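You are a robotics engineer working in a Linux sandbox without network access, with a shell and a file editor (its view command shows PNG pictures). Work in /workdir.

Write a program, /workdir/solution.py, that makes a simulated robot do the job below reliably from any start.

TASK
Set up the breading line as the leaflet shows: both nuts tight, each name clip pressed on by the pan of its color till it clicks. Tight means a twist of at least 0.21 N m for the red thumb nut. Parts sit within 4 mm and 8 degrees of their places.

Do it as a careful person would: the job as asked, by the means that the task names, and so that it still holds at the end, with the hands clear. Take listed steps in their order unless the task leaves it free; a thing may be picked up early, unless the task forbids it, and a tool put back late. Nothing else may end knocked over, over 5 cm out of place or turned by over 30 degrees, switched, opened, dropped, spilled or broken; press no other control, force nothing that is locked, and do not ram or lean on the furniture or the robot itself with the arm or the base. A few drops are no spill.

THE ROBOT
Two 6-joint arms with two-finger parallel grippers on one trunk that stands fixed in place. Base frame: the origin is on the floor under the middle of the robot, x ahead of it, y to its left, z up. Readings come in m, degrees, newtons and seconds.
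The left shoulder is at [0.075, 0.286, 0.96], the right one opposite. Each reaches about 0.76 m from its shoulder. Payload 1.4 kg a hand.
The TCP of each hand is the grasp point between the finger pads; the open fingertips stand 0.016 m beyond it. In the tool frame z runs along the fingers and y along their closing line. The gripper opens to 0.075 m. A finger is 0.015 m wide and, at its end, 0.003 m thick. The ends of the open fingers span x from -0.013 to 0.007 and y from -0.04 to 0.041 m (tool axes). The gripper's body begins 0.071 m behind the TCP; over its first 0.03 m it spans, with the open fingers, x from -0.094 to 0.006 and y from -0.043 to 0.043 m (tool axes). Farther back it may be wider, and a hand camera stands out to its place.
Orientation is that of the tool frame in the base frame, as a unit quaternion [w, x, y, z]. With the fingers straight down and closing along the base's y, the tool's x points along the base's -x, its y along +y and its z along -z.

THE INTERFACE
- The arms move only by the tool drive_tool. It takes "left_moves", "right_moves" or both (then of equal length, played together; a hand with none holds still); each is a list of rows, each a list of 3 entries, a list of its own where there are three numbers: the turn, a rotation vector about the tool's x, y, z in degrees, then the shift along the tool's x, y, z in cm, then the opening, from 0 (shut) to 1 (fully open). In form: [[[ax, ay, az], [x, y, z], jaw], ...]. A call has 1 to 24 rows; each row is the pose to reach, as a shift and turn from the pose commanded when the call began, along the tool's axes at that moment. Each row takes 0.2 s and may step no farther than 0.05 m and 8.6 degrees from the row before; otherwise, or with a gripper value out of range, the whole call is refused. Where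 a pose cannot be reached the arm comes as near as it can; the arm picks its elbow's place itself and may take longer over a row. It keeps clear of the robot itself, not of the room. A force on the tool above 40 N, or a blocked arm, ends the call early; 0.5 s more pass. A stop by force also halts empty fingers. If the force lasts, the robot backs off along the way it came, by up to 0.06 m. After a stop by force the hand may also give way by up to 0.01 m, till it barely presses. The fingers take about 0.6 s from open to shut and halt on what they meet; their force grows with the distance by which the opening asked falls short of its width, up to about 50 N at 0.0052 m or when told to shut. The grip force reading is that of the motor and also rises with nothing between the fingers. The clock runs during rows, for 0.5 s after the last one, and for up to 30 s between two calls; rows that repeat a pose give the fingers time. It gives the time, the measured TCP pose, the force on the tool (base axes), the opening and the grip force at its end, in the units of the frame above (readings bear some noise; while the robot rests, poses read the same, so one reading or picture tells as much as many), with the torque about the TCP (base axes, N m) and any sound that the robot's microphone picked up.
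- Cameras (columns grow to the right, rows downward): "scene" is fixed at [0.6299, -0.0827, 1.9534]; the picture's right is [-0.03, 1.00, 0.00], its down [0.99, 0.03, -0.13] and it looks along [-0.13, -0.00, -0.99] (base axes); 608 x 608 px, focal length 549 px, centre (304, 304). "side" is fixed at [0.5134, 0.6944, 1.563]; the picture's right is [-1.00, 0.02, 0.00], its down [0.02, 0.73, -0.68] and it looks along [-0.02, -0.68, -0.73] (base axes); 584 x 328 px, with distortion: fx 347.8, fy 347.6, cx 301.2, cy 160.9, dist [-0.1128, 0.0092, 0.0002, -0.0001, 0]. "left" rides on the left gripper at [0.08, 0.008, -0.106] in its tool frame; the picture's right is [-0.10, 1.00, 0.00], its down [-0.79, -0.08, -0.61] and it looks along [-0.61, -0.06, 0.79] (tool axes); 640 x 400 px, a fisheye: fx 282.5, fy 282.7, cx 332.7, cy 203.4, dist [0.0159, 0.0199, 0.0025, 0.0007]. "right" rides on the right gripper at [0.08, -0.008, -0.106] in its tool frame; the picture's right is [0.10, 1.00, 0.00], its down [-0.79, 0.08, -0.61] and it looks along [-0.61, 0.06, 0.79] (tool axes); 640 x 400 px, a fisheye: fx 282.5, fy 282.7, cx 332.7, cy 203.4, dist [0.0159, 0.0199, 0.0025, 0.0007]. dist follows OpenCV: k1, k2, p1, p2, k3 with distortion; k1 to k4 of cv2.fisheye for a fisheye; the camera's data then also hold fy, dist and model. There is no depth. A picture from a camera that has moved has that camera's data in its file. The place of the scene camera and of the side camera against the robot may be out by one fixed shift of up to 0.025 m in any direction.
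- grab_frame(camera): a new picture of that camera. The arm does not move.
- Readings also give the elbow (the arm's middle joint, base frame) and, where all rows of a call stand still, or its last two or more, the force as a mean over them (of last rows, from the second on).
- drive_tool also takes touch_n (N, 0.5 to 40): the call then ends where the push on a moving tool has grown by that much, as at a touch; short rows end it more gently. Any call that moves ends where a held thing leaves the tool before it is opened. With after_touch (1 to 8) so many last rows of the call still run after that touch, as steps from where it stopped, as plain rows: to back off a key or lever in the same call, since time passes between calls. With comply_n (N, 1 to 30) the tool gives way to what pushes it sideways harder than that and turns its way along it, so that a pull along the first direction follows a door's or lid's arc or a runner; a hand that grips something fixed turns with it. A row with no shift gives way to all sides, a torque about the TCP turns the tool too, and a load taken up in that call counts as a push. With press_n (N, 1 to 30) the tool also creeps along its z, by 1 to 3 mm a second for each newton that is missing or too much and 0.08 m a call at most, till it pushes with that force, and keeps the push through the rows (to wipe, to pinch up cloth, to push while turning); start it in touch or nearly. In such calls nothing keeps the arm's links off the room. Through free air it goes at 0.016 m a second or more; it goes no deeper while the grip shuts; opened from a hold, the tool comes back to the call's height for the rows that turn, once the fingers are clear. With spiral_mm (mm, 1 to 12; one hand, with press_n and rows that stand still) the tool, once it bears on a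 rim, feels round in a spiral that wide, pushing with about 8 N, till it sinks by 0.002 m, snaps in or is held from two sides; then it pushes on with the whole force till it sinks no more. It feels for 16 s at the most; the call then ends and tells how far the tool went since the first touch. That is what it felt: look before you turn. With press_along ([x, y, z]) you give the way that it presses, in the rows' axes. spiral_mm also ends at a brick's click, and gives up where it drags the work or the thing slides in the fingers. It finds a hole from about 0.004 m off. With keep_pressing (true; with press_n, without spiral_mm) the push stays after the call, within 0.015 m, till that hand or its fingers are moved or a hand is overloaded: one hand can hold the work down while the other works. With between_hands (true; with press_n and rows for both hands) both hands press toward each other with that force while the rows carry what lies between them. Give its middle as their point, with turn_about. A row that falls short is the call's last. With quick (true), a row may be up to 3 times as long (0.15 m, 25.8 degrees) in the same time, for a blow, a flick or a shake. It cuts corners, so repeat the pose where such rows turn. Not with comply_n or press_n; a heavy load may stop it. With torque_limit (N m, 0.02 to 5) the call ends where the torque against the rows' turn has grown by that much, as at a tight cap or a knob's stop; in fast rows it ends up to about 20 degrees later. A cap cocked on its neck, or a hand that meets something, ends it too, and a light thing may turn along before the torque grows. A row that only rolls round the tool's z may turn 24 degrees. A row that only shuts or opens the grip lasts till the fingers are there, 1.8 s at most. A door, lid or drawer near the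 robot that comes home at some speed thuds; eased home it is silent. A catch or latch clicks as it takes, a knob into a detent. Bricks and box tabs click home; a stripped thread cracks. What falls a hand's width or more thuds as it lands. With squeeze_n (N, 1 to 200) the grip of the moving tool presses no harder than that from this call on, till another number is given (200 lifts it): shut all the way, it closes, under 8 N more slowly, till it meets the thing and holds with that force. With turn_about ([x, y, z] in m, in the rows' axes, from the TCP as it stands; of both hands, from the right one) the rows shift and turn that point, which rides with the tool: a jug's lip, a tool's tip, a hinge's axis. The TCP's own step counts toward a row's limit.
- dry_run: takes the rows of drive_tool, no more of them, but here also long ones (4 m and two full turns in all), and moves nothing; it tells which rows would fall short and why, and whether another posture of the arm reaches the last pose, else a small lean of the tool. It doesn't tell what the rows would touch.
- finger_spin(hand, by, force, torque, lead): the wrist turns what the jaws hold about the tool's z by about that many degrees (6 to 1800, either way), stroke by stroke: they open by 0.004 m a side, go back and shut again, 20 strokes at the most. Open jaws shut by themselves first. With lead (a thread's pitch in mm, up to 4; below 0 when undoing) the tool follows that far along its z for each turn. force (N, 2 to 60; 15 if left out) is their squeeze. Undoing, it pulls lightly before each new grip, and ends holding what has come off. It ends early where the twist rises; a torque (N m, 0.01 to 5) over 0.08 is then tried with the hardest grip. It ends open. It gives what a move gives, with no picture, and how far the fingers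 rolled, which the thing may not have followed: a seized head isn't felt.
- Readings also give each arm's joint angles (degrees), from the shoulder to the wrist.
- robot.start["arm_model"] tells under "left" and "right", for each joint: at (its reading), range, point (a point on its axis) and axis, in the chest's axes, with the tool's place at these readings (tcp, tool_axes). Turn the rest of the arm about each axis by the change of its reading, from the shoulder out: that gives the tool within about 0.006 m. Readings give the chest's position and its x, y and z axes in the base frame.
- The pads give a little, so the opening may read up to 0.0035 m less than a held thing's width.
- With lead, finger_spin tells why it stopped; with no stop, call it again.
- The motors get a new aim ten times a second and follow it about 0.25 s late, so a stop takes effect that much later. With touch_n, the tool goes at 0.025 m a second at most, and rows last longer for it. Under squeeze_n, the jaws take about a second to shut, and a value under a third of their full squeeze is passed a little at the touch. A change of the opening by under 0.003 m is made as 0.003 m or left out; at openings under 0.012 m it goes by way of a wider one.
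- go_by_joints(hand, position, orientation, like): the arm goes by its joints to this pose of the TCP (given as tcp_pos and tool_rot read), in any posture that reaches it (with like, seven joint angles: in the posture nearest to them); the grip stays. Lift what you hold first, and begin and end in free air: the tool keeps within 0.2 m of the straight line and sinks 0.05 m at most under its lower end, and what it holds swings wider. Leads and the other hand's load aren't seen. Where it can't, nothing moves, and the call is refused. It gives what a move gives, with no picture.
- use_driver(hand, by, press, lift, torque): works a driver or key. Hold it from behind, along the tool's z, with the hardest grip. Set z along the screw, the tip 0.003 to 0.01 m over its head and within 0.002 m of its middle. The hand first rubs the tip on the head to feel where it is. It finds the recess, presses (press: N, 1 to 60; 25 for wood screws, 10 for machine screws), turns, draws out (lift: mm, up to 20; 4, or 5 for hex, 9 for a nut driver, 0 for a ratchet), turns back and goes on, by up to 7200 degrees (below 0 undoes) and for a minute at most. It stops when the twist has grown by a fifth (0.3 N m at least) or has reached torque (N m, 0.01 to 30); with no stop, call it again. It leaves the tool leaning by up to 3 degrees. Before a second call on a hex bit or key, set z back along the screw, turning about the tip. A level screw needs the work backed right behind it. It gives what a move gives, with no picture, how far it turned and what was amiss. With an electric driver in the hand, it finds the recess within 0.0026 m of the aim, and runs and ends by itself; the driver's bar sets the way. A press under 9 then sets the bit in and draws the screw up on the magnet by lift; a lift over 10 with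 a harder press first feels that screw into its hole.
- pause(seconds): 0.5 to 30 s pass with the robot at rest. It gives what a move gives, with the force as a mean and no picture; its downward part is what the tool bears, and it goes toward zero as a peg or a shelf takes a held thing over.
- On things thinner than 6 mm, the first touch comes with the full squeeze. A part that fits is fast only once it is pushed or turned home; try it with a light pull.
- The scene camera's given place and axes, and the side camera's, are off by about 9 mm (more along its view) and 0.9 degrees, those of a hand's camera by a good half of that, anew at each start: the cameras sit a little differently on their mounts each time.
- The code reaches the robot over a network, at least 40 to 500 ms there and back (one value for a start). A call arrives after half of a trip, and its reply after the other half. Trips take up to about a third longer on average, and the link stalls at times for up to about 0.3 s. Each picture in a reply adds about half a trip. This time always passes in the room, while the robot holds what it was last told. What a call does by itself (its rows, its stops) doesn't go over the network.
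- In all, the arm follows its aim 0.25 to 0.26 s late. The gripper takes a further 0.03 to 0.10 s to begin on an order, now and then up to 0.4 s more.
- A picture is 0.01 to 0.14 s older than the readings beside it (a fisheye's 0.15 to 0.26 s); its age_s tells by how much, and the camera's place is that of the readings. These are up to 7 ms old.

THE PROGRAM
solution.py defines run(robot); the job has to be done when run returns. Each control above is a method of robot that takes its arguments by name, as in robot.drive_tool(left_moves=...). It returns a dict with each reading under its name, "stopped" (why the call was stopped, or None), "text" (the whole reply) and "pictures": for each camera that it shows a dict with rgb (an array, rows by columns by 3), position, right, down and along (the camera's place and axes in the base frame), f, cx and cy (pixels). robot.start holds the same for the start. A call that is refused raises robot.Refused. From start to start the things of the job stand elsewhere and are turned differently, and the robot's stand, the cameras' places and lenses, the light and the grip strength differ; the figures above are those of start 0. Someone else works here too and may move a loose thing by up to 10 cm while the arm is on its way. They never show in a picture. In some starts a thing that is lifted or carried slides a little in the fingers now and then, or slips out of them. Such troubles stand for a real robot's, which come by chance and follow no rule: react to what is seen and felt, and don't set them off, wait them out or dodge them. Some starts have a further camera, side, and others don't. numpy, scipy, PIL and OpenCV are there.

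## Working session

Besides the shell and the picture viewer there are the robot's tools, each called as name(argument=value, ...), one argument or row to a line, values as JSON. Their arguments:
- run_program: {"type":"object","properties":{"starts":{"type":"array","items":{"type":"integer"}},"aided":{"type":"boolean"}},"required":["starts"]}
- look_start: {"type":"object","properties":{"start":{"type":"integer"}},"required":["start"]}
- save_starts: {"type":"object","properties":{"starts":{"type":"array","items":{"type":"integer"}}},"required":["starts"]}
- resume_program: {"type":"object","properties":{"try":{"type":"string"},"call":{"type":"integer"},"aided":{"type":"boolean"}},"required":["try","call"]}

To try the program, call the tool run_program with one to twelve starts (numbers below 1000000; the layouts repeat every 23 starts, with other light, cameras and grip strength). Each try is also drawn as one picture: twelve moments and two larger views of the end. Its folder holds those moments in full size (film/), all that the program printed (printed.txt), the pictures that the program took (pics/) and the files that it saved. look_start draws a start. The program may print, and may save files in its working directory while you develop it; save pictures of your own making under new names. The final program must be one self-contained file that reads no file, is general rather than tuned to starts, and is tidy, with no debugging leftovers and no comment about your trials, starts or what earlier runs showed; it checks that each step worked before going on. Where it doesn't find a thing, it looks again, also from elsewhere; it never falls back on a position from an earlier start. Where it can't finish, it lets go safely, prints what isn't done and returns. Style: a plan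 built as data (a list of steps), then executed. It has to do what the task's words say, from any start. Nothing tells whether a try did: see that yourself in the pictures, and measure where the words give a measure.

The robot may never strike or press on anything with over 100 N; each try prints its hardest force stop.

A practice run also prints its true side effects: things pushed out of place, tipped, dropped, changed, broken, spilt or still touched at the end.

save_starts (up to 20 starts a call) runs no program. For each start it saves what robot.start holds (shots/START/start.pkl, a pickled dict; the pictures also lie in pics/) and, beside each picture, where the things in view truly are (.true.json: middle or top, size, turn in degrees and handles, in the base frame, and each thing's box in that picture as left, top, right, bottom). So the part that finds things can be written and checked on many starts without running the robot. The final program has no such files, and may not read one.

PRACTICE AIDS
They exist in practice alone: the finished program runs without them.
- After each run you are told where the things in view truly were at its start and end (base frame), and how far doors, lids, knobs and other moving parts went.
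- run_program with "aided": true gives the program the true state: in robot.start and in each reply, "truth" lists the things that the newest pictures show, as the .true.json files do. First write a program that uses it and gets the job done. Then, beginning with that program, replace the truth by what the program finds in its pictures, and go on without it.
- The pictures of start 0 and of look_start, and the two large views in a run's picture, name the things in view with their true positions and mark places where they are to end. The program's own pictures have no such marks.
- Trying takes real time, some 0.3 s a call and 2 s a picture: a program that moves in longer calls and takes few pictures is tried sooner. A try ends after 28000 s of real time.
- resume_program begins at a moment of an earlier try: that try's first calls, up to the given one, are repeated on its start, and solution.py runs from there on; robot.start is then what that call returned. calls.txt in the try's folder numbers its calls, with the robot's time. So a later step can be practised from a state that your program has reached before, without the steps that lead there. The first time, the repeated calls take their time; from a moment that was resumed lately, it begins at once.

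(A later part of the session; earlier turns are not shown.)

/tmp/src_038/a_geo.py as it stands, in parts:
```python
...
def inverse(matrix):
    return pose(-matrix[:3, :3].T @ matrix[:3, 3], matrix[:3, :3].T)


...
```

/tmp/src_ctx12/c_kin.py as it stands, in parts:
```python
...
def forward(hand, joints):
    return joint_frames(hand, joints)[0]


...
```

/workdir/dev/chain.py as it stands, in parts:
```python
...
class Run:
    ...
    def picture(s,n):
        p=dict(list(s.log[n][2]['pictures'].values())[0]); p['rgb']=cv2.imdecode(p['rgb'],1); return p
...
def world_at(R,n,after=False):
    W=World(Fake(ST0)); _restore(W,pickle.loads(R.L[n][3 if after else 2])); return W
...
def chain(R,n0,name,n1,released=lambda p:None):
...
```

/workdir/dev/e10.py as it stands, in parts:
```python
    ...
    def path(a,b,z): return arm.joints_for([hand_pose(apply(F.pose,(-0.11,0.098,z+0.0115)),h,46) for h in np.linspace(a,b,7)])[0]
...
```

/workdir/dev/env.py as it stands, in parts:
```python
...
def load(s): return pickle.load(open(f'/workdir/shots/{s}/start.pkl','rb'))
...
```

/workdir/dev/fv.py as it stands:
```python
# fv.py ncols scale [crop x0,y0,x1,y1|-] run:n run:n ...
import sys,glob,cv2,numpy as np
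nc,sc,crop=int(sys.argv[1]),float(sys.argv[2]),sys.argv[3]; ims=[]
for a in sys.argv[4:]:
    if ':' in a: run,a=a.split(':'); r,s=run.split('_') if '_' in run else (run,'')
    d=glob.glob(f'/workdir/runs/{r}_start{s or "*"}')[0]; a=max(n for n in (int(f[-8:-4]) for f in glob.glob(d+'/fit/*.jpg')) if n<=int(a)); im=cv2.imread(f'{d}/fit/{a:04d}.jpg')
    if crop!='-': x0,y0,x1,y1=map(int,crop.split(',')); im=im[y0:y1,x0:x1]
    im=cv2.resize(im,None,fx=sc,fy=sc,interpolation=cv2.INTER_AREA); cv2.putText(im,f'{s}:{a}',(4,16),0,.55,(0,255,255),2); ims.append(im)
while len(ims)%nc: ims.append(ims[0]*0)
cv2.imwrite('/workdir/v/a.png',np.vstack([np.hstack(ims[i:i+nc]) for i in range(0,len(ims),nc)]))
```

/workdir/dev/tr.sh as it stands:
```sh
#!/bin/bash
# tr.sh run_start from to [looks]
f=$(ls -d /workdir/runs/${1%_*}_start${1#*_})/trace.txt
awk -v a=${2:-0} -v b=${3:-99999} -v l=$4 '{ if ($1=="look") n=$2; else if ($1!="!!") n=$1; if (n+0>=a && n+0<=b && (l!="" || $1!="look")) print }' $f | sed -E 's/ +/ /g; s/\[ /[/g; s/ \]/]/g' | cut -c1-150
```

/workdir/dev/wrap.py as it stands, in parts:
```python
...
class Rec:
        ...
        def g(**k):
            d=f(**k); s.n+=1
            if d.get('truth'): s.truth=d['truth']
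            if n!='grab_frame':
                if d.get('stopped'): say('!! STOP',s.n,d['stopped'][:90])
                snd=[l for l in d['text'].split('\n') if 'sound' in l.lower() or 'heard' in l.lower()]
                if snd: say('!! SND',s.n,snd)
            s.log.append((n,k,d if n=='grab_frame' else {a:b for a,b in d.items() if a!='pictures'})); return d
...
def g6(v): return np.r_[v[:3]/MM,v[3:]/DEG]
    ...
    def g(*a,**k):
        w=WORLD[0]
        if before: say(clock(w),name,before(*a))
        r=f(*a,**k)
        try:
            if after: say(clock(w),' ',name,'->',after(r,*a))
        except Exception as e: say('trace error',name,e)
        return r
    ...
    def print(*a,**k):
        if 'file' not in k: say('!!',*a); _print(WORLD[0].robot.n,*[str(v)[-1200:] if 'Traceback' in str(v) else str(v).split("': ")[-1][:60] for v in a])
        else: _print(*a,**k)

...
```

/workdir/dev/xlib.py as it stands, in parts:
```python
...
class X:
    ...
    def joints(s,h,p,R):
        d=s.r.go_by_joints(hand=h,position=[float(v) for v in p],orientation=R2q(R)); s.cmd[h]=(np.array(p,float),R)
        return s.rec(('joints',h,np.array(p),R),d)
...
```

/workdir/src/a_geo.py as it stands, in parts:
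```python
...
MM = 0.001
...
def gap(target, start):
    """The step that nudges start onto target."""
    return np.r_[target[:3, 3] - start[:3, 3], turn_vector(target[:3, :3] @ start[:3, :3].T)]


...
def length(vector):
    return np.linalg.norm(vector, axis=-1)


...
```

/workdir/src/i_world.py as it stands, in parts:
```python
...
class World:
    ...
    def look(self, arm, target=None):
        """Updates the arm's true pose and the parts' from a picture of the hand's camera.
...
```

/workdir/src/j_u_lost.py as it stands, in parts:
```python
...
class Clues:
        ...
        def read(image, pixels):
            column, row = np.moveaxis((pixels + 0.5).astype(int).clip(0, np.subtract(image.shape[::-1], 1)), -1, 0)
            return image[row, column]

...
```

View /workdir/v/a.png

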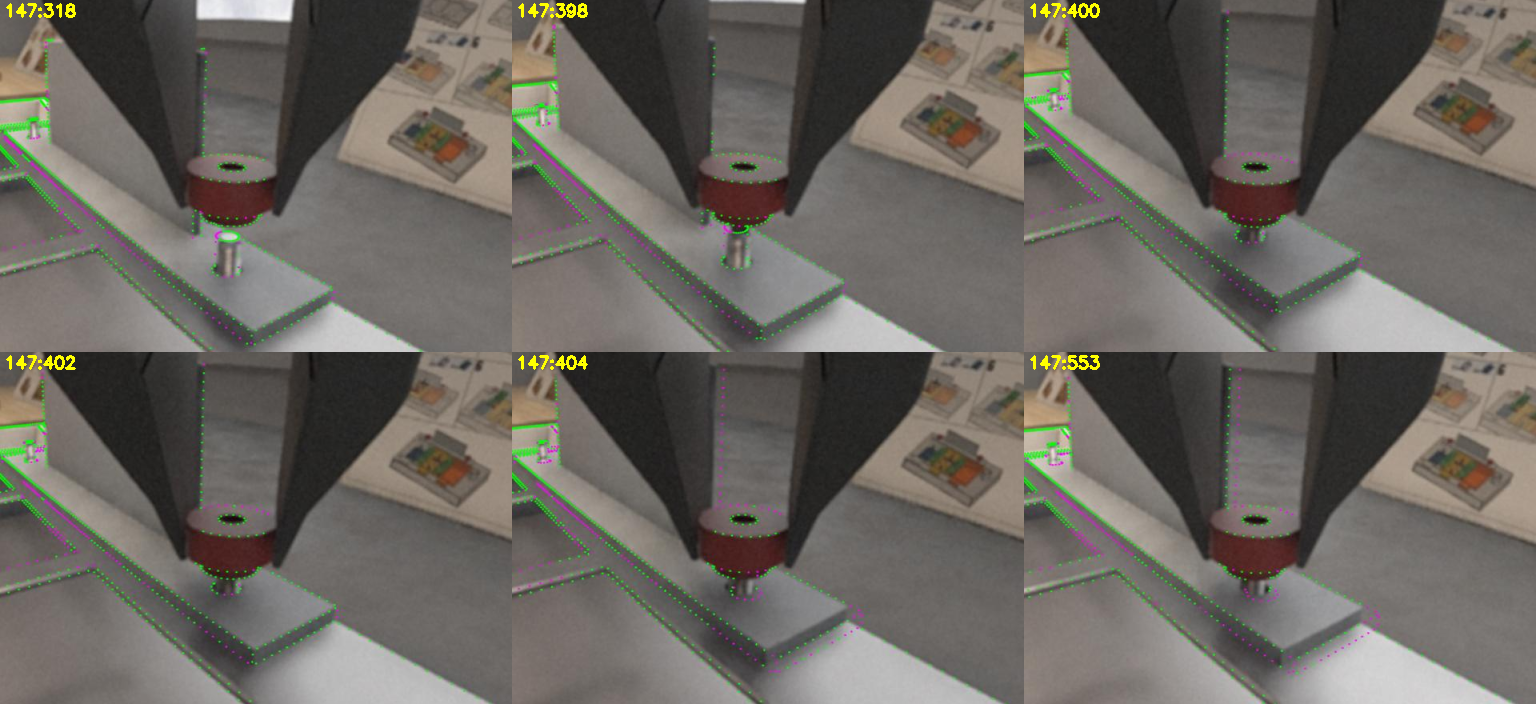

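```bash
cd /workdir && export OMP_NUM_THREADS=1 OPENBLAS_NUM_THREADS=1 && cat > dev/t_hf.py <<'E'
exec(open('/workdir/dev/chain.py').read().split("if __name__")[0])
out=[]
for d in sorted(glob.glob('/workdir/runs/04[0-5]_start*')+glob.glob('/workdir/runs/03[6-9]_start*')):
    t=os.path.basename(d)
    if not os.path.exists(d+'/trace.txt') or 'held_fast' not in open(d+'/trace.txt').read(): continue
    R=Run(t); tries=0
    for l in R.trace:
        m=re.match(r' *(\d+) +\d+s move (nut \d) (left|right) (p\S+)',l)
        if m: tries=1; pitch=m[4]
        if 'next_offset' in l: tries+=1
        m=re.match(r' *(\d+) +\d+s +held_fast -> (\w+) (nut \d).*TRUE\(\S+ \S+ z(\d+)',l)
        if m:
            n=int(m[1]); ks=[k for k in sorted(R.L) if k<=n][-3:]; P=[]; Q=[]
            for k in ks:
                W=world_at(R,k,True); P.append((inverse(W.frame.pose)@W.parts[m[3]].pose)[:3,3]/MM); a=W.parts[m[3]].holder; Q.append(forward(a.hand,a.joints)[:3,3]/MM)
            s='%s %s %s z%s try%d d%.1f r%.1f'%(t[:3]+t[9:],pitch,m[2][0],m[4],tries,length((P[2]-P[1])[:2]),length((Q[2]-Q[1])[:2]))
            if m[2]=='False':
                V=[]
                for k in ks[1:]:
                    W=world_at(R,k); a=W.parts[m[3]].holder; W.robot.next={'pictures':{a.hand:R.picture(k)}}; W.look(a,W.frame); V.append((inverse(W.frame.pose)@a.load.pose)[:3,3]/MM)
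                s='\n'+s+' wide %.1f\n'%length((V[1]-V[0])[:2])
            print(s,end=' | ',flush=True)
E
python dev/t_hf.py
```

```text
03723 p28 T z71 try1 d0.1 r5.3 | 03723 p28 T z71 try1 d0.0 r5.4 | 03743 p28 T z71 try1 d0.1 r6.3 | 
03743 p35 F z76 try1 d20.1 r23.6 wide 20.0
 | 
03743 p35 F z75 try1 d8.3 r12.8 wide 8.4
 | 
03743 p35 F z76 try1 d19.4 r23.2 wide 19.8
 | 03743 p35 T z71 try1 d0.1 r6.4 | 038102 p20 T z71 try1 d0.0 r3.6 | 
038102 p-25 F z75 try1 d12.6 r14.0 wide 12.6
 | 
038102 p-25 F z75 try1 d25.3 r25.5 wide 25.3
 | 
038102 p-25 F z75 try1 d6.6 r9.0 wide 6.6
 | 038102 p-25 T z72 try1 d0.6 r3.1 | 
038104 p20 F z76 try1 d14.6 r18.5 wide 14.7
 | 
038104 p20 F z76 try1 d16.8 r19.4 wide 16.8
 | 
038104 p20 F z76 try1 d8.7 r11.8 wide 8.7
 | 
038104 p20 F z76 try1 d5.0 r8.6 wide 5.1
 | 
038104 p20 F z76 try1 d14.7 r17.7 wide 14.7
 | 
038104 p20 F z76 try1 d15.3 r17.9 wide 15.4
 | 
038104 p20 F z75 try1 d8.1 r12.3 wide 8.1
 | 
038104 p20 F z76 try1 d15.3 r18.1 wide 15.3
 | 
038104 p20 F z76 try1 d14.1 r17.0 wide 14.1
 | 
038104 p20 F z75 try1 d6.6 r9.9 wide 6.6
 | 
038104 p20 F z76 try1 d13.7 r17.2 wide 13.7
 | 
038104 p20 F z76 try1 d15.5 r18.2 wide 15.5
 | 
038104 p20 F z76 try1 d16.9 r19.7 wide 16.9
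 | 
038104 p20 F z75 try1 d7.3 r10.5 wide 7.3
 | 
038104 p20 F z76 try1 d16.3 r19.0 wide 16.3
 | 
038104 p20 F z76 try1 d15.8 r18.6 wide 15.8
 | 
038104 p20 F z76 try1 d13.8 r17.3 wide 13.8
 | 
038104 p20 F z76 try1 d12.1 r14.3 wide 12.1
 | 
038104 p20 F z76 try1 d15.8 r18.4 wide 15.8
 | 
038104 p20 F z76 try1 d17.5 r19.5 wide 17.5
 | 
038104 p20 F z76 try1 d16.6 r19.2 wide 16.6
 | 
038104 p20 F z76 try1 d16.0 r18.3 wide 16.0
 | 
038104 p20 F z76 try1 d18.0 r20.6 wide 18.0
 | 
038104 p20 F z76 try1 d18.3 r19.6 wide 18.3
 | 
038104 p20 F z76 try1 d14.1 r16.5 wide 14.1
 | 
038104 p20 F z76 try1 d13.1 r15.9 wide 13.1
 | 
038104 p20 F z76 try1 d9.3 r14.6 wide 9.3
 | 
038104 p20 F z76 try1 d14.0 r17.5 wide 14.0
 | 
038104 p20 F z76 try1 d15.0 r17.8 wide 15.0
 | 
038104 p20 F z76 try1 d15.9 r18.9 wide 15.9
 | 
038104 p20 F z76 try1 d15.4 r18.1 wide 15.4
 | 
038104 p20 F z76 try1 d15.7 r18.6 wide 15.7
 | 
038104 p20 F z76 try1 d16.0 r18.3 wide 16.0
 | 
038104 p20 F z76 try1 d16.4 r19.0 wide 16.4
 | 
038104 p20 F z76 try1 d17.5 r19.9 wide 17.5
 | 
038104 p20 F z76 try1 d10.8 r14.5 wide 10.8
 | 
038104 p20 F z76 try1 d9.1 r12.2 wide 9.1
 | 
038104 p20 F z76 try1 d13.7 r16.0 wide 13.7
 | 
038104 p20 F z76 try1 d14.4 r17.1 wide 14.4
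 | 
038104 p20 F z76 try1 d13.2 r15.8 wide 13.2
 | 
038104 p20 F z76 try1 d15.2 r17.8 wide 15.2
 | 
038104 p20 F z76 try1 d12.2 r16.3 wide 12.2
 | 
038104 p0 F z78 try1 d19.3 r21.0 wide 18.9
 | 038104 p0 T z71 try1 d0.0 r4.5 | 
038104 p-25 F z76 try1 d8.9 r11.6 wide 8.9
 | 038104 p-25 T z71 try1 d0.0 r4.5 | 
038112 p35 F z76 try1 d33.4 r36.8 wide 33.6
 | 038112 p35 T z71 try1 d0.1 r7.1 | 038112 p35 T z73 try1 d0.8 r6.3 | 
03895 p28 F z76 try1 d15.7 r18.4 wide 15.7
 | 
03895 p28 F z76 try1 d9.5 r12.4 wide 9.5
 | 
03895 p28 F z74 try1 d23.3 r25.7 wide 23.3
 | 
03895 p28 F z76 try1 d14.3 r18.5 wide 14.3
 | 
03895 p28 F z76 try1 d18.8 r21.4 wide 18.8
 | 
03895 p28 F z76 try1 d8.8 r11.6 wide 8.8
 | 
03895 p28 F z76 try1 d16.6 r19.0 wide 16.6
 | 
03895 p28 F z76 try1 d17.3 r20.6 wide 17.3
 | 
03895 p28 F z76 try1 d15.9 r18.1 wide 15.9
 | 
03895 p28 F z76 try1 d17.4 r20.2 wide 17.4
 | 
03895 p28 F z75 try1 d4.2 r9.9 wide 4.2
 | 
03895 p28 F z76 try1 d14.6 r17.9 wide 14.6
 | 
03895 p28 F z76 try1 d15.6 r17.8 wide 15.6
 | 
03895 p28 F z75 try1 d5.9 r9.1 wide 5.9
 | 
03895 p28 F z76 try1 d11.9 r15.3 wide 11.9
 | 
03895 p28 F z76 try1 d9.1 r12.1 wide 9.1
 | 
03895 p28 F z76 try1 d7.5 r10.7 wide 7.5
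 | 
03895 p28 F z76 try1 d14.4 r17.9 wide 14.3
 | 
03895 p28 F z76 try1 d7.4 r10.1 wide 7.3
 | 
03895 p28 F z75 try1 d7.5 r11.3 wide 7.4
 | 
03895 p28 F z76 try1 d16.2 r18.6 wide 16.2
 | 
03895 p28 F z76 try1 d11.7 r14.7 wide 11.6
 | 
03895 p28 F z76 try1 d17.5 r19.9 wide 17.4
 | 
03895 p28 F z76 try1 d16.9 r18.6 wide 16.8
 | 
03895 p28 F z75 try1 d8.6 r11.5 wide 8.5
 | 
03895 p28 F z76 try1 d15.2 r17.8 wide 15.2
 | 
03895 p28 F z76 try1 d20.3 r22.1 wide 20.3
 | 
03895 p28 F z76 try1 d19.0 r20.1 wide 19.0
 | 
03895 p28 F z76 try1 d12.3 r15.1 wide 12.3
 | 
03895 p-12 F z76 try1 d15.3 r16.7 wide 15.2
 | 03895 p-12 T z75 try1 d0.6 r6.2 | 03896 p28 T z73 try1 d0.8 r6.1 | 03896 p35 T z75 try1 d1.1 r6.6 | 03896 p35 T z71 try1 d0.2 r5.7 | 03995 p28 T z75 try1 d1.6 r6.8 | 03995 p28 T z71 try1 d0.1 r7.5 | 04195 p28 T z71 try2 d0.0 r5.4 | 04195 p28 T z71 try1 d0.1 r7.6 | 042117 p28 T z71 try1 d0.1 r6.6 | 042117 p35 T z71 try2 d0.0 r6.7 | 042120 p28 T z71 try2 d0.1 r5.2 | 042120 p28 T z71 try2 d0.1 r4.7 | 042121 p0 T z71 try2 d0.1 r3.9 | 042121 p20 T z71 try2 d0.0 r5.5 | 042123 p20 T z71 try2 d0.1 r5.6 | 042123 p28 T z71 try1 d0.1 r5.4 | 042124 p28 T z71 try1 d0.1 r7.6 | 042124 p35 T z71 try5 d0.2 r6.3 | 042126 p20 T z71 try1 d0.0 r5.6 | 042126 p28 T z71 try2 d0.1 r5.7 | 042127 p20 T z71 try2 d0.1 r5.1 | 042127 p28 T z71 try2 d0.1 r5.7 | 042128 p28 T z71 try1 d0.1 r5.6 | 042128 p-12 T z71 try1 d0.1 r4.7 | 042131 p28 T z71 try2 d0.1 r6.2 | 042131 p28 T z71 try1 d0.0 r5.4 | 042134 p-12 T z71 try7 d0.1 r3.0 | 042134 p28 T z71 try1 d0.0 r3.6 | 045141 p-12 T z71 try1 d0.2 r3.9 | 045141 p28 T z71 try5 d0.3 r7.2 | 045143 p28 T z71 try2 d0.1 r5.9 | 045143 p-25 T z71 try2 d0.0 r4.3 | 045145 p28 T z71 try2 d0.1 r5.8 | 
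045147 p35 F z71 try6 d5.6 r7.8 wide 0.1
 | 
045147 p35 F z71 try6 d6.5 r7.3 wide 0.0
 | 
045147 p35 F z71 try7 d5.7 r7.3 wide 0.1
 | 
045147 p35 F z71 try7 d5.9 r7.1 wide 0.0
 | 
045147 p35 F z71 try6 d5.3 r7.6 wide 0.1
 | 045147 p35 T z71 try8 d2.8 r7.5 | 045147 p28 T z71 try1 d0.1 r6.3 | 045148 p0 T z71 try1 d0.4 r4.2 | 
```

```bash
cd /workdir && dev/tr.sh 045_147 1150 1323 | grep -v "let_go [a-z]\|look_down\|recover $" | cut -c1-130| head -40; echo; dev/tr.sh 045_143 0 600 | grep -v "let_go [a-z]\|look_down\|recover $" | sed -n '/tow_frame ->/,$p' | cut -c1-130 | head -42
```

```text
1153 2402s let_go -> nut 2 (-109.6 97.6 z72.2 yaw105.0 tilt0.3) 0.79/57 TRUE(-111 97 z71 yaw77 tilt0)
1153 2402s skip screw nut 1 (110.0 98.3 z71.6 yaw-30.0 tilt0.6) 0.00/0 TRUE(110 99 z71 yaw92 tilt0)
1153 2402s skip screw nut 2 (-109.6 97.6 z72.2 yaw105.0 tilt0.3) 0.79/57 TRUE(-111 97 z71 yaw77 tilt0)
1153 2402s move orange pan left p28 h2 t0 cost 1.0 seat
1164 2429s pick -> open 8.4 off [-0.7 0.3 -0.3 0.1 -4.4 -0.] 0.78/255
1166 2438s DROP orange pan (105 -4 z158 yaw-1 tilt0)
!! Trouble in 'hang the pans in the frame': dropped orange pan
1172 2453s lay orange pan (105 -4 z24 yaw-1 tilt0)
1173 2453s hunt orange pan
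1177 2470s lay orange pan (105 -2 z38 yaw179 tilt1)
1182 2495s lay orange pan (105 -2 z37 yaw-180 tilt1)
1182 2495s lay orange pan (105 1 z36 yaw180 tilt0)
1182 2495s hunt -> orange pan (105 1 z36 yaw180 tilt0) TRUE(104 2 z36 yaw0 tilt0)
!! Trouble in 'hang the pans in the frame': the orange pan lies where it cannot be taken
1187 2522s lay orange pan (105 1 z25 yaw180 tilt0)
1188 2522s hunt orange pan
1192 2538s lay orange pan (104 0 z25 yaw180 tilt0)
1192 2538s hunt -> orange pan (104 0 z25 yaw180 tilt0) TRUE(104 2 z36 yaw0 tilt0)
1194 2549s recover -> 0.83 0.82 0.12 0.73 0.76 0.82 0.82 0.74 0.83 0.71 0.66
1194 2549s move white pan left p20 h7 t0 cost 1.0 seat
1205 2575s pick -> open 8.4 off [0.6 -0.1 2.1 -0.4 4.2 0.2] 0.89/259
1213 2592s close_in -> white pan (-104.4 0.5 z61.2 yaw-180.0 tilt0.6) 0.85/259 TRUE(-105 -1 z59 yaw1 tilt1)
1220 2604s let_go -> white pan (-103.1 0.8 z11.2 yaw-179.9 tilt0.3) 0.85/289 TRUE(-105 -1 z11 yaw1 tilt0)
1220 2604s move orange pan right p28 h7 t0 cost 1.7 seat
!! Trouble in 'hang the pans in the frame': the orange pan is not where it was expected
1238 2663s lay orange pan (102 7 z25 yaw180 tilt0)
1239 2663s hunt orange pan
1243 2677s lay orange pan (104 -2 z37 yaw180 tilt1)
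1248 2700s lay orange pan (105 -2 z37 yaw-180 tilt1)
1248 2700s lay orange pan (105 1 z36 yaw180 tilt0)
1248 2700s hunt -> orange pan (105 1 z36 yaw180 tilt0) TRUE(104 1 z36 yaw0 tilt0)
!! Trouble in 'hang the pans in the frame': the orange pan lies where it cannot be taken
1253 2727s lay orange pan (105 1 z25 yaw180 tilt0)
1254 2727s hunt orange pan
1258 2741s lay orange pan (104 0 z25 yaw-180 tilt0)
1258 2741s hunt -> orange pan (104 0 z25 yaw-180 tilt0) TRUE(104 1 z36 yaw0 tilt0)
1260 2752s recover -> 0.82 0.18 0.73 0.77 0.82 0.81 0.74 0.83 0.72 0.66
1260 2752s move yellow pan left p54 h15 t0 cost 11.7 spot 0.60 0.41 0.74
1277 2793s pick -> open 8.4 off [-1.4 0.1 0.6 -4.6 -0.9 -0.] 0.71/165
1281 2803s close_in -> yellow pan (-345.8 111.3 z6.6 yaw-150.2 tilt0.3) 0.70/265 TRUE(-347 105 z9 yaw-150 tilt1)

 83 240s tow_frame -> 0.571 0.084 -92.5 0.69 TRUE 0.569 0.077 -94
 83 240s move nut 1 right p0 h7 t0 cost 5.3 spot 0.37 -0.19 0.74
 96 284s pick -> open 26.1 off [0.1 -0.2 0.5 -0.1 -0.2 -0.] 0.81/35
 100 292s close_in -> nut 1 (284.0 -189.1 z10.0 yaw77.9 tilt0.7) 0.82/35 TRUE(280 -188 z8 yaw-14 tilt1)
 105 300s let_go -> nut 1 (283.7 -190.8 z1.8 yaw77.7 tilt0.2) 0.82/55 TRUE(279 -189 z0 yaw-15 tilt0)
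 105 300s move nut 2 left p-12 h5 t0 cost 7.2 spot 0.44 0.48 0.74
 117 335s pick -> open 26.2 off [0. -0.1 0.3 0.1 0.1 -0.] 0.80/36
 123 352s close_in -> nut 2 (-385.8 -147.7 z12.0 yaw-42.5 tilt0.6) 0.76/36 TRUE(-385 -146 z11 yaw78 tilt0)
 128 360s let_go -> nut 2 (-386.0 -148.9 z0.7 yaw-42.1 tilt0.2) 0.75/51 TRUE(-385 -147 z0 yaw78 tilt0)
 128 360s move egg clip left p10 h0 t0 cost 7.8 spot 0.51 0.30 0.74
 139 386s pick -> open 19.2 off [0.3 -0. -0.3 0.2 -0.3 0.1] 0.84/43
 143 396s close_in -> egg clip (-210.2 -67.8 z10.0 yaw-87.2 tilt0.7) 0.81/43 TRUE(-210 -66 z9 yaw93 tilt1)
 148 404s let_go -> egg clip (-209.9 -65.2 z0.8 yaw-90.9 tilt0.1) 0.85/57 TRUE(-209 -64 z0 yaw89 tilt0)
 148 404s move crumbs clip right p20 h0 t0 cost 5.5 spot 0.39 -0.53 0.74
 160 436s pick -> open 19.1 off [-0.5 0. 1.5 -0.5 0.1 0.3] 0.76/44
 165 451s close_in -> crumbs clip (625.1 -150.8 z10.5 yaw-87.5 tilt0.1) 0.76/44 TRUE(624 -153 z10 yaw92 tilt1)
 170 459s let_go -> crumbs clip (623.0 -154.3 z-0.1 yaw-86.9 tilt0.1) 0.84/72 TRUE(621 -157 z0 yaw92 tilt0)
 170 459s move starch clip right p20 h0 t0 cost 8.4 spot 0.49 -0.53 0.74
 185 493s pick -> open 19.1 off [-0.2 0.1 0.8 -0.1 -0.4 0.2] 0.91/41
 190 508s close_in -> starch clip (617.9 -44.6 z12.8 yaw92.9 tilt0.1) 0.91/45 TRUE(616 -45 z10 yaw-87 tilt1)
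 195 516s let_go -> starch clip (617.0 -46.1 z1.4 yaw93.0 tilt0.1) 0.87/71 TRUE(615 -48 z0 yaw-87 tilt0)
 195 516s tow_frame left p20 h12 from 0.571 0.086 -93 to 0.441 0.088 -91
 225 585s tow_frame -> 0.445 0.086 -90.3 0.61 TRUE 0.444 0.082 -92
 229 603s check_guard -> guard (527.2 52.6 z-0.8 yaw-89.3 tilt0.1) 0.83/173 TRUE(529 53 z0 yaw-89 tilt0)
 229 603s move guard right p35 h6 t0 cost 6.2 seat
 240 631s pick -> open 3.4 off [0.1 0. 0.9 0.4 0.1 0.2] 0.87/122
 267 691s close_in -> guard (5.4 112.1 z78.7 yaw-1.2 tilt13.6) 0.63/161 TRUE(7 106 z58 yaw-2 tilt14)
 270 696s next_offset -> [3. 0.] after [0. 0. 19.7] TRUE(7 107 z58 yaw-2 tilt14)
 296 751s close_in -> guard (8.9 111.7 z82.3 yaw-1.2 tilt14.4) 0.64/161 TRUE(10 106 z59 yaw-2 tilt16)
 299 755s next_offset -> [-3. 0.] after [3. 0. 23.3] TRUE(10 106 z58 yaw-2 tilt16)
 325 811s close_in -> guard (5.4 111.5 z82.7 yaw-1.4 tilt14.0) 0.63/160 TRUE(7 106 z58 yaw-2 tilt15)
 328 816s next_offset -> [6. 0.] after [-3. 0. 23.8] TRUE(7 107 z58 yaw-2 tilt15)
 354 871s close_in -> guard (13.7 111.3 z84.1 yaw-1.4 tilt14.2) 0.62/160 TRUE(15 105 z60 yaw-2 tilt15)
 358 877s next_offset -> [-5.5 0.] after [6. 0. 22.3] TRUE(15 107 z58 yaw-2 tilt15)
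 384 933s close_in -> guard (4.3 111.6 z81.8 yaw-1.6 tilt14.2) 0.62/159 TRUE(6 106 z59 yaw-3 tilt15)
 387 937s next_offset -> [1.5 -1.5] after [-5.5 0. 22.3] TRUE(6 106 z58 yaw-2 tilt15)
 413 993s close_in -> guard (10.3 111.2 z83.5 yaw-1.6 tilt14.4) 0.62/161 TRUE(12 105 z60 yaw-3 tilt15)
 416 997s next_offset -> [1.5 1.5] after [1.5 -1.5 23.5] TRUE(12 106 z58 yaw-2 tilt15)
 442 1052s close_in -> guard (9.8 111.9 z80.9 yaw-1.4 tilt13.6) 0.61/160 TRUE(12 106 z58 yaw-2 tilt15)
 445 1057s next_offset -> [-1.5 -1.5] after [1.5 1.5 22.] TRUE(11 107 z58 yaw-2 tilt14)
 471 1115s close_in -> guard (10.2 110.8 z80.1 yaw-1.8 tilt13.6) 0.62/158 TRUE(12 105 z58 yaw-3 tilt15)
 474 1119s next_offset -> [-1.5 1.5] after [-1.5 -1.5 21.1] TRUE(12 106 z58 yaw-3 tilt14)
```

```bash
cd /workdir && export OMP_NUM_THREADS=1 OPENBLAS_NUM_THREADS=1 && dev/tr.sh 045_143 229 270 l; dev/tr.sh 045_143 474 600 | grep -v "let_go [a-z]\|look_down\|recover $" | cut -c1-130 | head -20; dev/tr.sh 045_143 0 84 | grep "move\|tow"; dev/tr.sh 044_143 0 300 | grep "move guard\|tow"; cat > dev/t_x.py <<'E'
exec(open('/workdir/dev/chain.py').read().split("if __name__")[0])
R=Run('045_start143')
for n in sorted(R.L):
    if 229<=n<=270:
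        W=world_at(R,n,True); a=W.arms[1]; g=W.parts['guard']; print(n,a.joints.round(1),g6(gap(inverse(W.frame.pose)@g.pose,np.eye(4))).round(1),R.log[n-1][2].get('right_ft_force'))
last=None
for n in sorted(R.log):
    for o in R.log[n][2].get('truth') or []:
        if o['name']=='fork cup' and (o['centre'],o['tilt'])!=last: last=(o['centre'],o['tilt']); print(n,last,end='; ')
print([(n,R.log[n][2]['heard']) for n in R.log if R.log[n][2].get('heard')])
E
python dev/t_x.py; python dev/fv.py 3 0.45 - 045_143:240 045_143:243 045_143:267
```

```text
 look 229 [2.1 -0.3 -0.3 0.1 -0.6 -0.] frame 0.73/275 frame 0.73/275
 229 603s look_down_on -> 
 229 603s check_guard -> guard (527.2 52.6 z-0.8 yaw-89.3 tilt0.1) 0.83/173 TRUE(529 53 z0 yaw-89 tilt0)
 229 603s move guard right p35 h6 t0 cost 6.2 seat
 look 231 [0.4 0.5 -0.8 0.3 0.1 0.3] frame 0.72/98 guard 0.84/149
 look 233 [-0.1 -0.4 -0.4 0.2 0. 0.2] frame 0.73/85 guard 0.83/191
 look 235 [0.1 -0.1 -0.3 0.2 0. 0.2] frame 0.72/81 guard 0.81/194
 look 240 [0.5 0.5 -0.4 0.2 0.1 0.2] frame 0.75/84 guard 0.87/122
 240 631s pick -> open 3.4 off [0.1 0. 0.9 0.4 0.1 0.2] 0.87/122
 look 243 [3.7 3.2 -4.6 -0.7 0.1 -0.1] frame 0.74/479 guard 0.62/162
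 look 249 [1. 1.2 -1.4 -0.5 -0.1 -0.3] frame 0.74/477 guard 0.62/163
 look 255 [0.7 0.5 -0.8 -0.4 -0.2 -0.3] frame 0.73/482 guard 0.53/163
 look 261 [0.9 -0.5 -0.2 -0.4 -0.2 -0.3] frame 0.74/483 guard 0.63/162
 look 267 [0.9 -0.5 -0.3 -0.3 -0.1 -0.2] frame 0.74/480 guard 0.63/161
 267 691s close_in -> guard (5.4 112.1 z78.7 yaw-1.2 tilt13.6) 0.63/161 TRUE(7 106 z58 yaw-2 tilt14)
 look 270 [0.6 -0.5 -0. -0.1 -0.1 -0.2] frame 0.75/479 guard 0.64/160
 270 696s next_offset -> [3. 0.] after [0. 0. 19.7] TRUE(7 107 z58 yaw-2 tilt14)
 474 1119s next_offset -> [-1.5 1.5] after [-1.5 -1.5 21.1] TRUE(12 106 z58 yaw-3 tilt14)
 500 1174s close_in -> guard (8.8 111.6 z81.5 yaw-1.6 tilt13.7) 0.62/156 TRUE(11 106 z58 yaw-2 tilt15)
 503 1178s next_offset -> [8.5 0.] after [-1.5 1.5 22.6] TRUE(11 106 z58 yaw-2 tilt15)
!! Trouble in 'set the splash guard on its studs': the guard does not go onto its seat
 516 1209s close_in -> guard (527.9 53.3 z4.7 yaw-89.2 tilt1.2) 0.87/116 TRUE(528 53 z0 yaw-89 tilt2)
 521 1217s let_go -> guard (523.4 54.5 z-0.1 yaw-88.6 tilt0.2) 0.85/136 TRUE(523 54 z0 yaw-88 tilt0)
 526 1230s recover -> 0.86 0.87 0.80 0.79 0.82 0.78 0.86 0.86 0.89 0.83 0.89 0.83 0.90 0.35
 528 1243s check_guard -> guard (524.1 53.1 z2.3 yaw-88.3 tilt0.3) 0.83/178 TRUE(523 54 z0 yaw-88 tilt0)
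 528 1243s move guard right p35 h6 t0 cost 9.1 seat
 538 1271s pick -> open 3.4 off [-1. -0. 0.6 0.4 -0.4 0.1] 0.88/123
 551 1299s close_in -> guard (-0.5 98.6 z82.2 yaw0.1 tilt12.0) 0.69/162 TRUE(1 93 z78 yaw0 tilt12)
 559 1311s let_go -> guard (-1.4 97.3 z58.8 yaw-0.2 tilt0.3) 0.62/172 TRUE(0 99 z58 yaw0 tilt0)
 559 1311s move nut 1 right p28 h6 t0 cost 1.6 seat
 569 1338s pick -> open 26.7 off [0.1 0.1 -0.1 0. -0. -0.] 0.68/41
 589 1379s close_in -> nut 1 (109.5 99.5 z80.2 yaw60.1 tilt0.8) 0.76/41 TRUE(111 98 z81 yaw-32 tilt1)
 592 1384s next_offset -> [-2.5 1.] after [0. 0. 10.9] TRUE(111 97 z76 yaw-32 tilt1)
 599 1395s close_in -> nut 1 (107.0 100.2 z79.4 yaw60.1 tilt0.3) 0.74/41 TRUE(108 99 z80 yaw-32 tilt0)
 24 94s move guard right p28 h5 t0 cost 27.3 spot 0.49 -0.44 0.74
 53 175s tow_frame left p41 h4 from 0.651 0.097 -92 to 0.563 0.080 -94
 83 240s tow_frame -> 0.571 0.084 -92.5 0.69 TRUE 0.569 0.077 -94
 83 240s move nut 1 right p0 h7 t0 cost 5.3 spot 0.37 -0.19 0.74
 24 94s move guard right p28 h5 t0 cost 27.3 spot 0.49 -0.42 0.74
 53 174s tow_frame left p41 h4 from 0.651 0.097 -92 to 0.563 0.094 -95
 83 241s tow_frame -> 0.571 0.096 -94.0 0.70 TRUE 0.570 0.089 -96
 190 502s tow_frame left p35 h12 from 0.573 0.097 -94 to 0.443 0.081 -90
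 219 567s tow_frame -> 0.451 0.082 -88.8 0.57 TRUE 0.448 0.079 -90
 223 586s move guard right p35 h6 t0 cost 7.1 seat
229 [-20.9  28.7  83.1  72.7  90.6 -19.7] [527.1  52.5  -0.8  -0.1   0.1 -89.3] [2.9, -0.9, 1.0]
231 [-25.1  20.8 121.6  11.4  77.1 -20.7] [527.8  52.9  -0.8  -0.1   0.2 -89.3] [1.2, 0.6, -0.1]
233 [-25.   23.3 122.6   6.8  77.1 -20.4] [528.3  52.5  -0.7  -0.2   0.2 -89.3] [1.1, 0.0, -0.3]
235 [-25.   24.2 122.6   5.8  77.1 -20.2] [528.8  52.   -0.6  -0.2   0.3 -89.3] [1.6, 0.0, 0.0]
240 [-25.3  21.7 122.6   8.1  77.1 -20. ] [529.3  50.3  13.6  -0.1   0.7 -89.7] [1.0, -0.1, -1.0]
243 [ 29.2  55.9  45.1  54.6  68.1 -56.3] [  4.3 111.9  82.7  13.1  -1.4  -1.2] [-6.4, -4.0, -4.2]
249 [ 29.1  54.4  47.8  53.   67.3 -56.4] [  4.2 110.4  87.8  13.5  -0.6  -1.5] [0.8, -0.4, -2.4]
255 [ 29.8  54.3  49.3  51.6  68.3 -57.2] [  2.2 110.   81.8  14.7  -1.5  -1.2] [6.0, 1.3, -1.4]
261 [ 28.6  54.7  49.3  51.8  66.  -57.8] [  7.6 111.5  79.5  13.5  -0.6  -1.3] [3.4, -1.5, -1.7]
267 [ 28.6  54.9  49.2  51.5  65.7 -57.8] [  5.4 112.1  78.7  13.6  -0.3  -1.2] [-0.9, -1.1, -3.3]
270 [ 28.6  55.1  49.1  51.4  65.9 -57.8] [  5.3 112.8  77.7  13.6  -0.8  -1.2] [-1.3, -3.2, 0.2]
1 ([0.664, -0.354, 0.782], 0); 43 ([0.661, -0.409, 0.76], 90); 937 ([0.659, -0.409, 0.759], 90); 939 ([0.664, -0.409, 0.759], 90); 940 ([0.665, -0.409, 0.759], 90); 941 ([0.663, -0.409, 0.759], 90); 945 ([0.664, -0.409, 0.759], 90); 948 ([0.665, -0.409, 0.759], 90); 949 ([0.666, -0.409, 0.759], 90); 951 ([0.667, -0.409, 0.759], 90); 952 ([0.665, -0.409, 0.759], 90); 953 ([0.666, -0.409, 0.759], 90); 954 ([0.667, -0.409, 0.759], 90); 958 ([0.666, -0.409, 0.759], 90); 959 ([0.667, -0.409, 0.759], 90); 960 ([0.665, -0.409, 0.759], 90); 961 ([0.667, -0.41, 0.759], 90); 963 ([0.669, -0.41, 0.759], 90); 965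 ([0.667, -0.41, 0.759], 90); []
```

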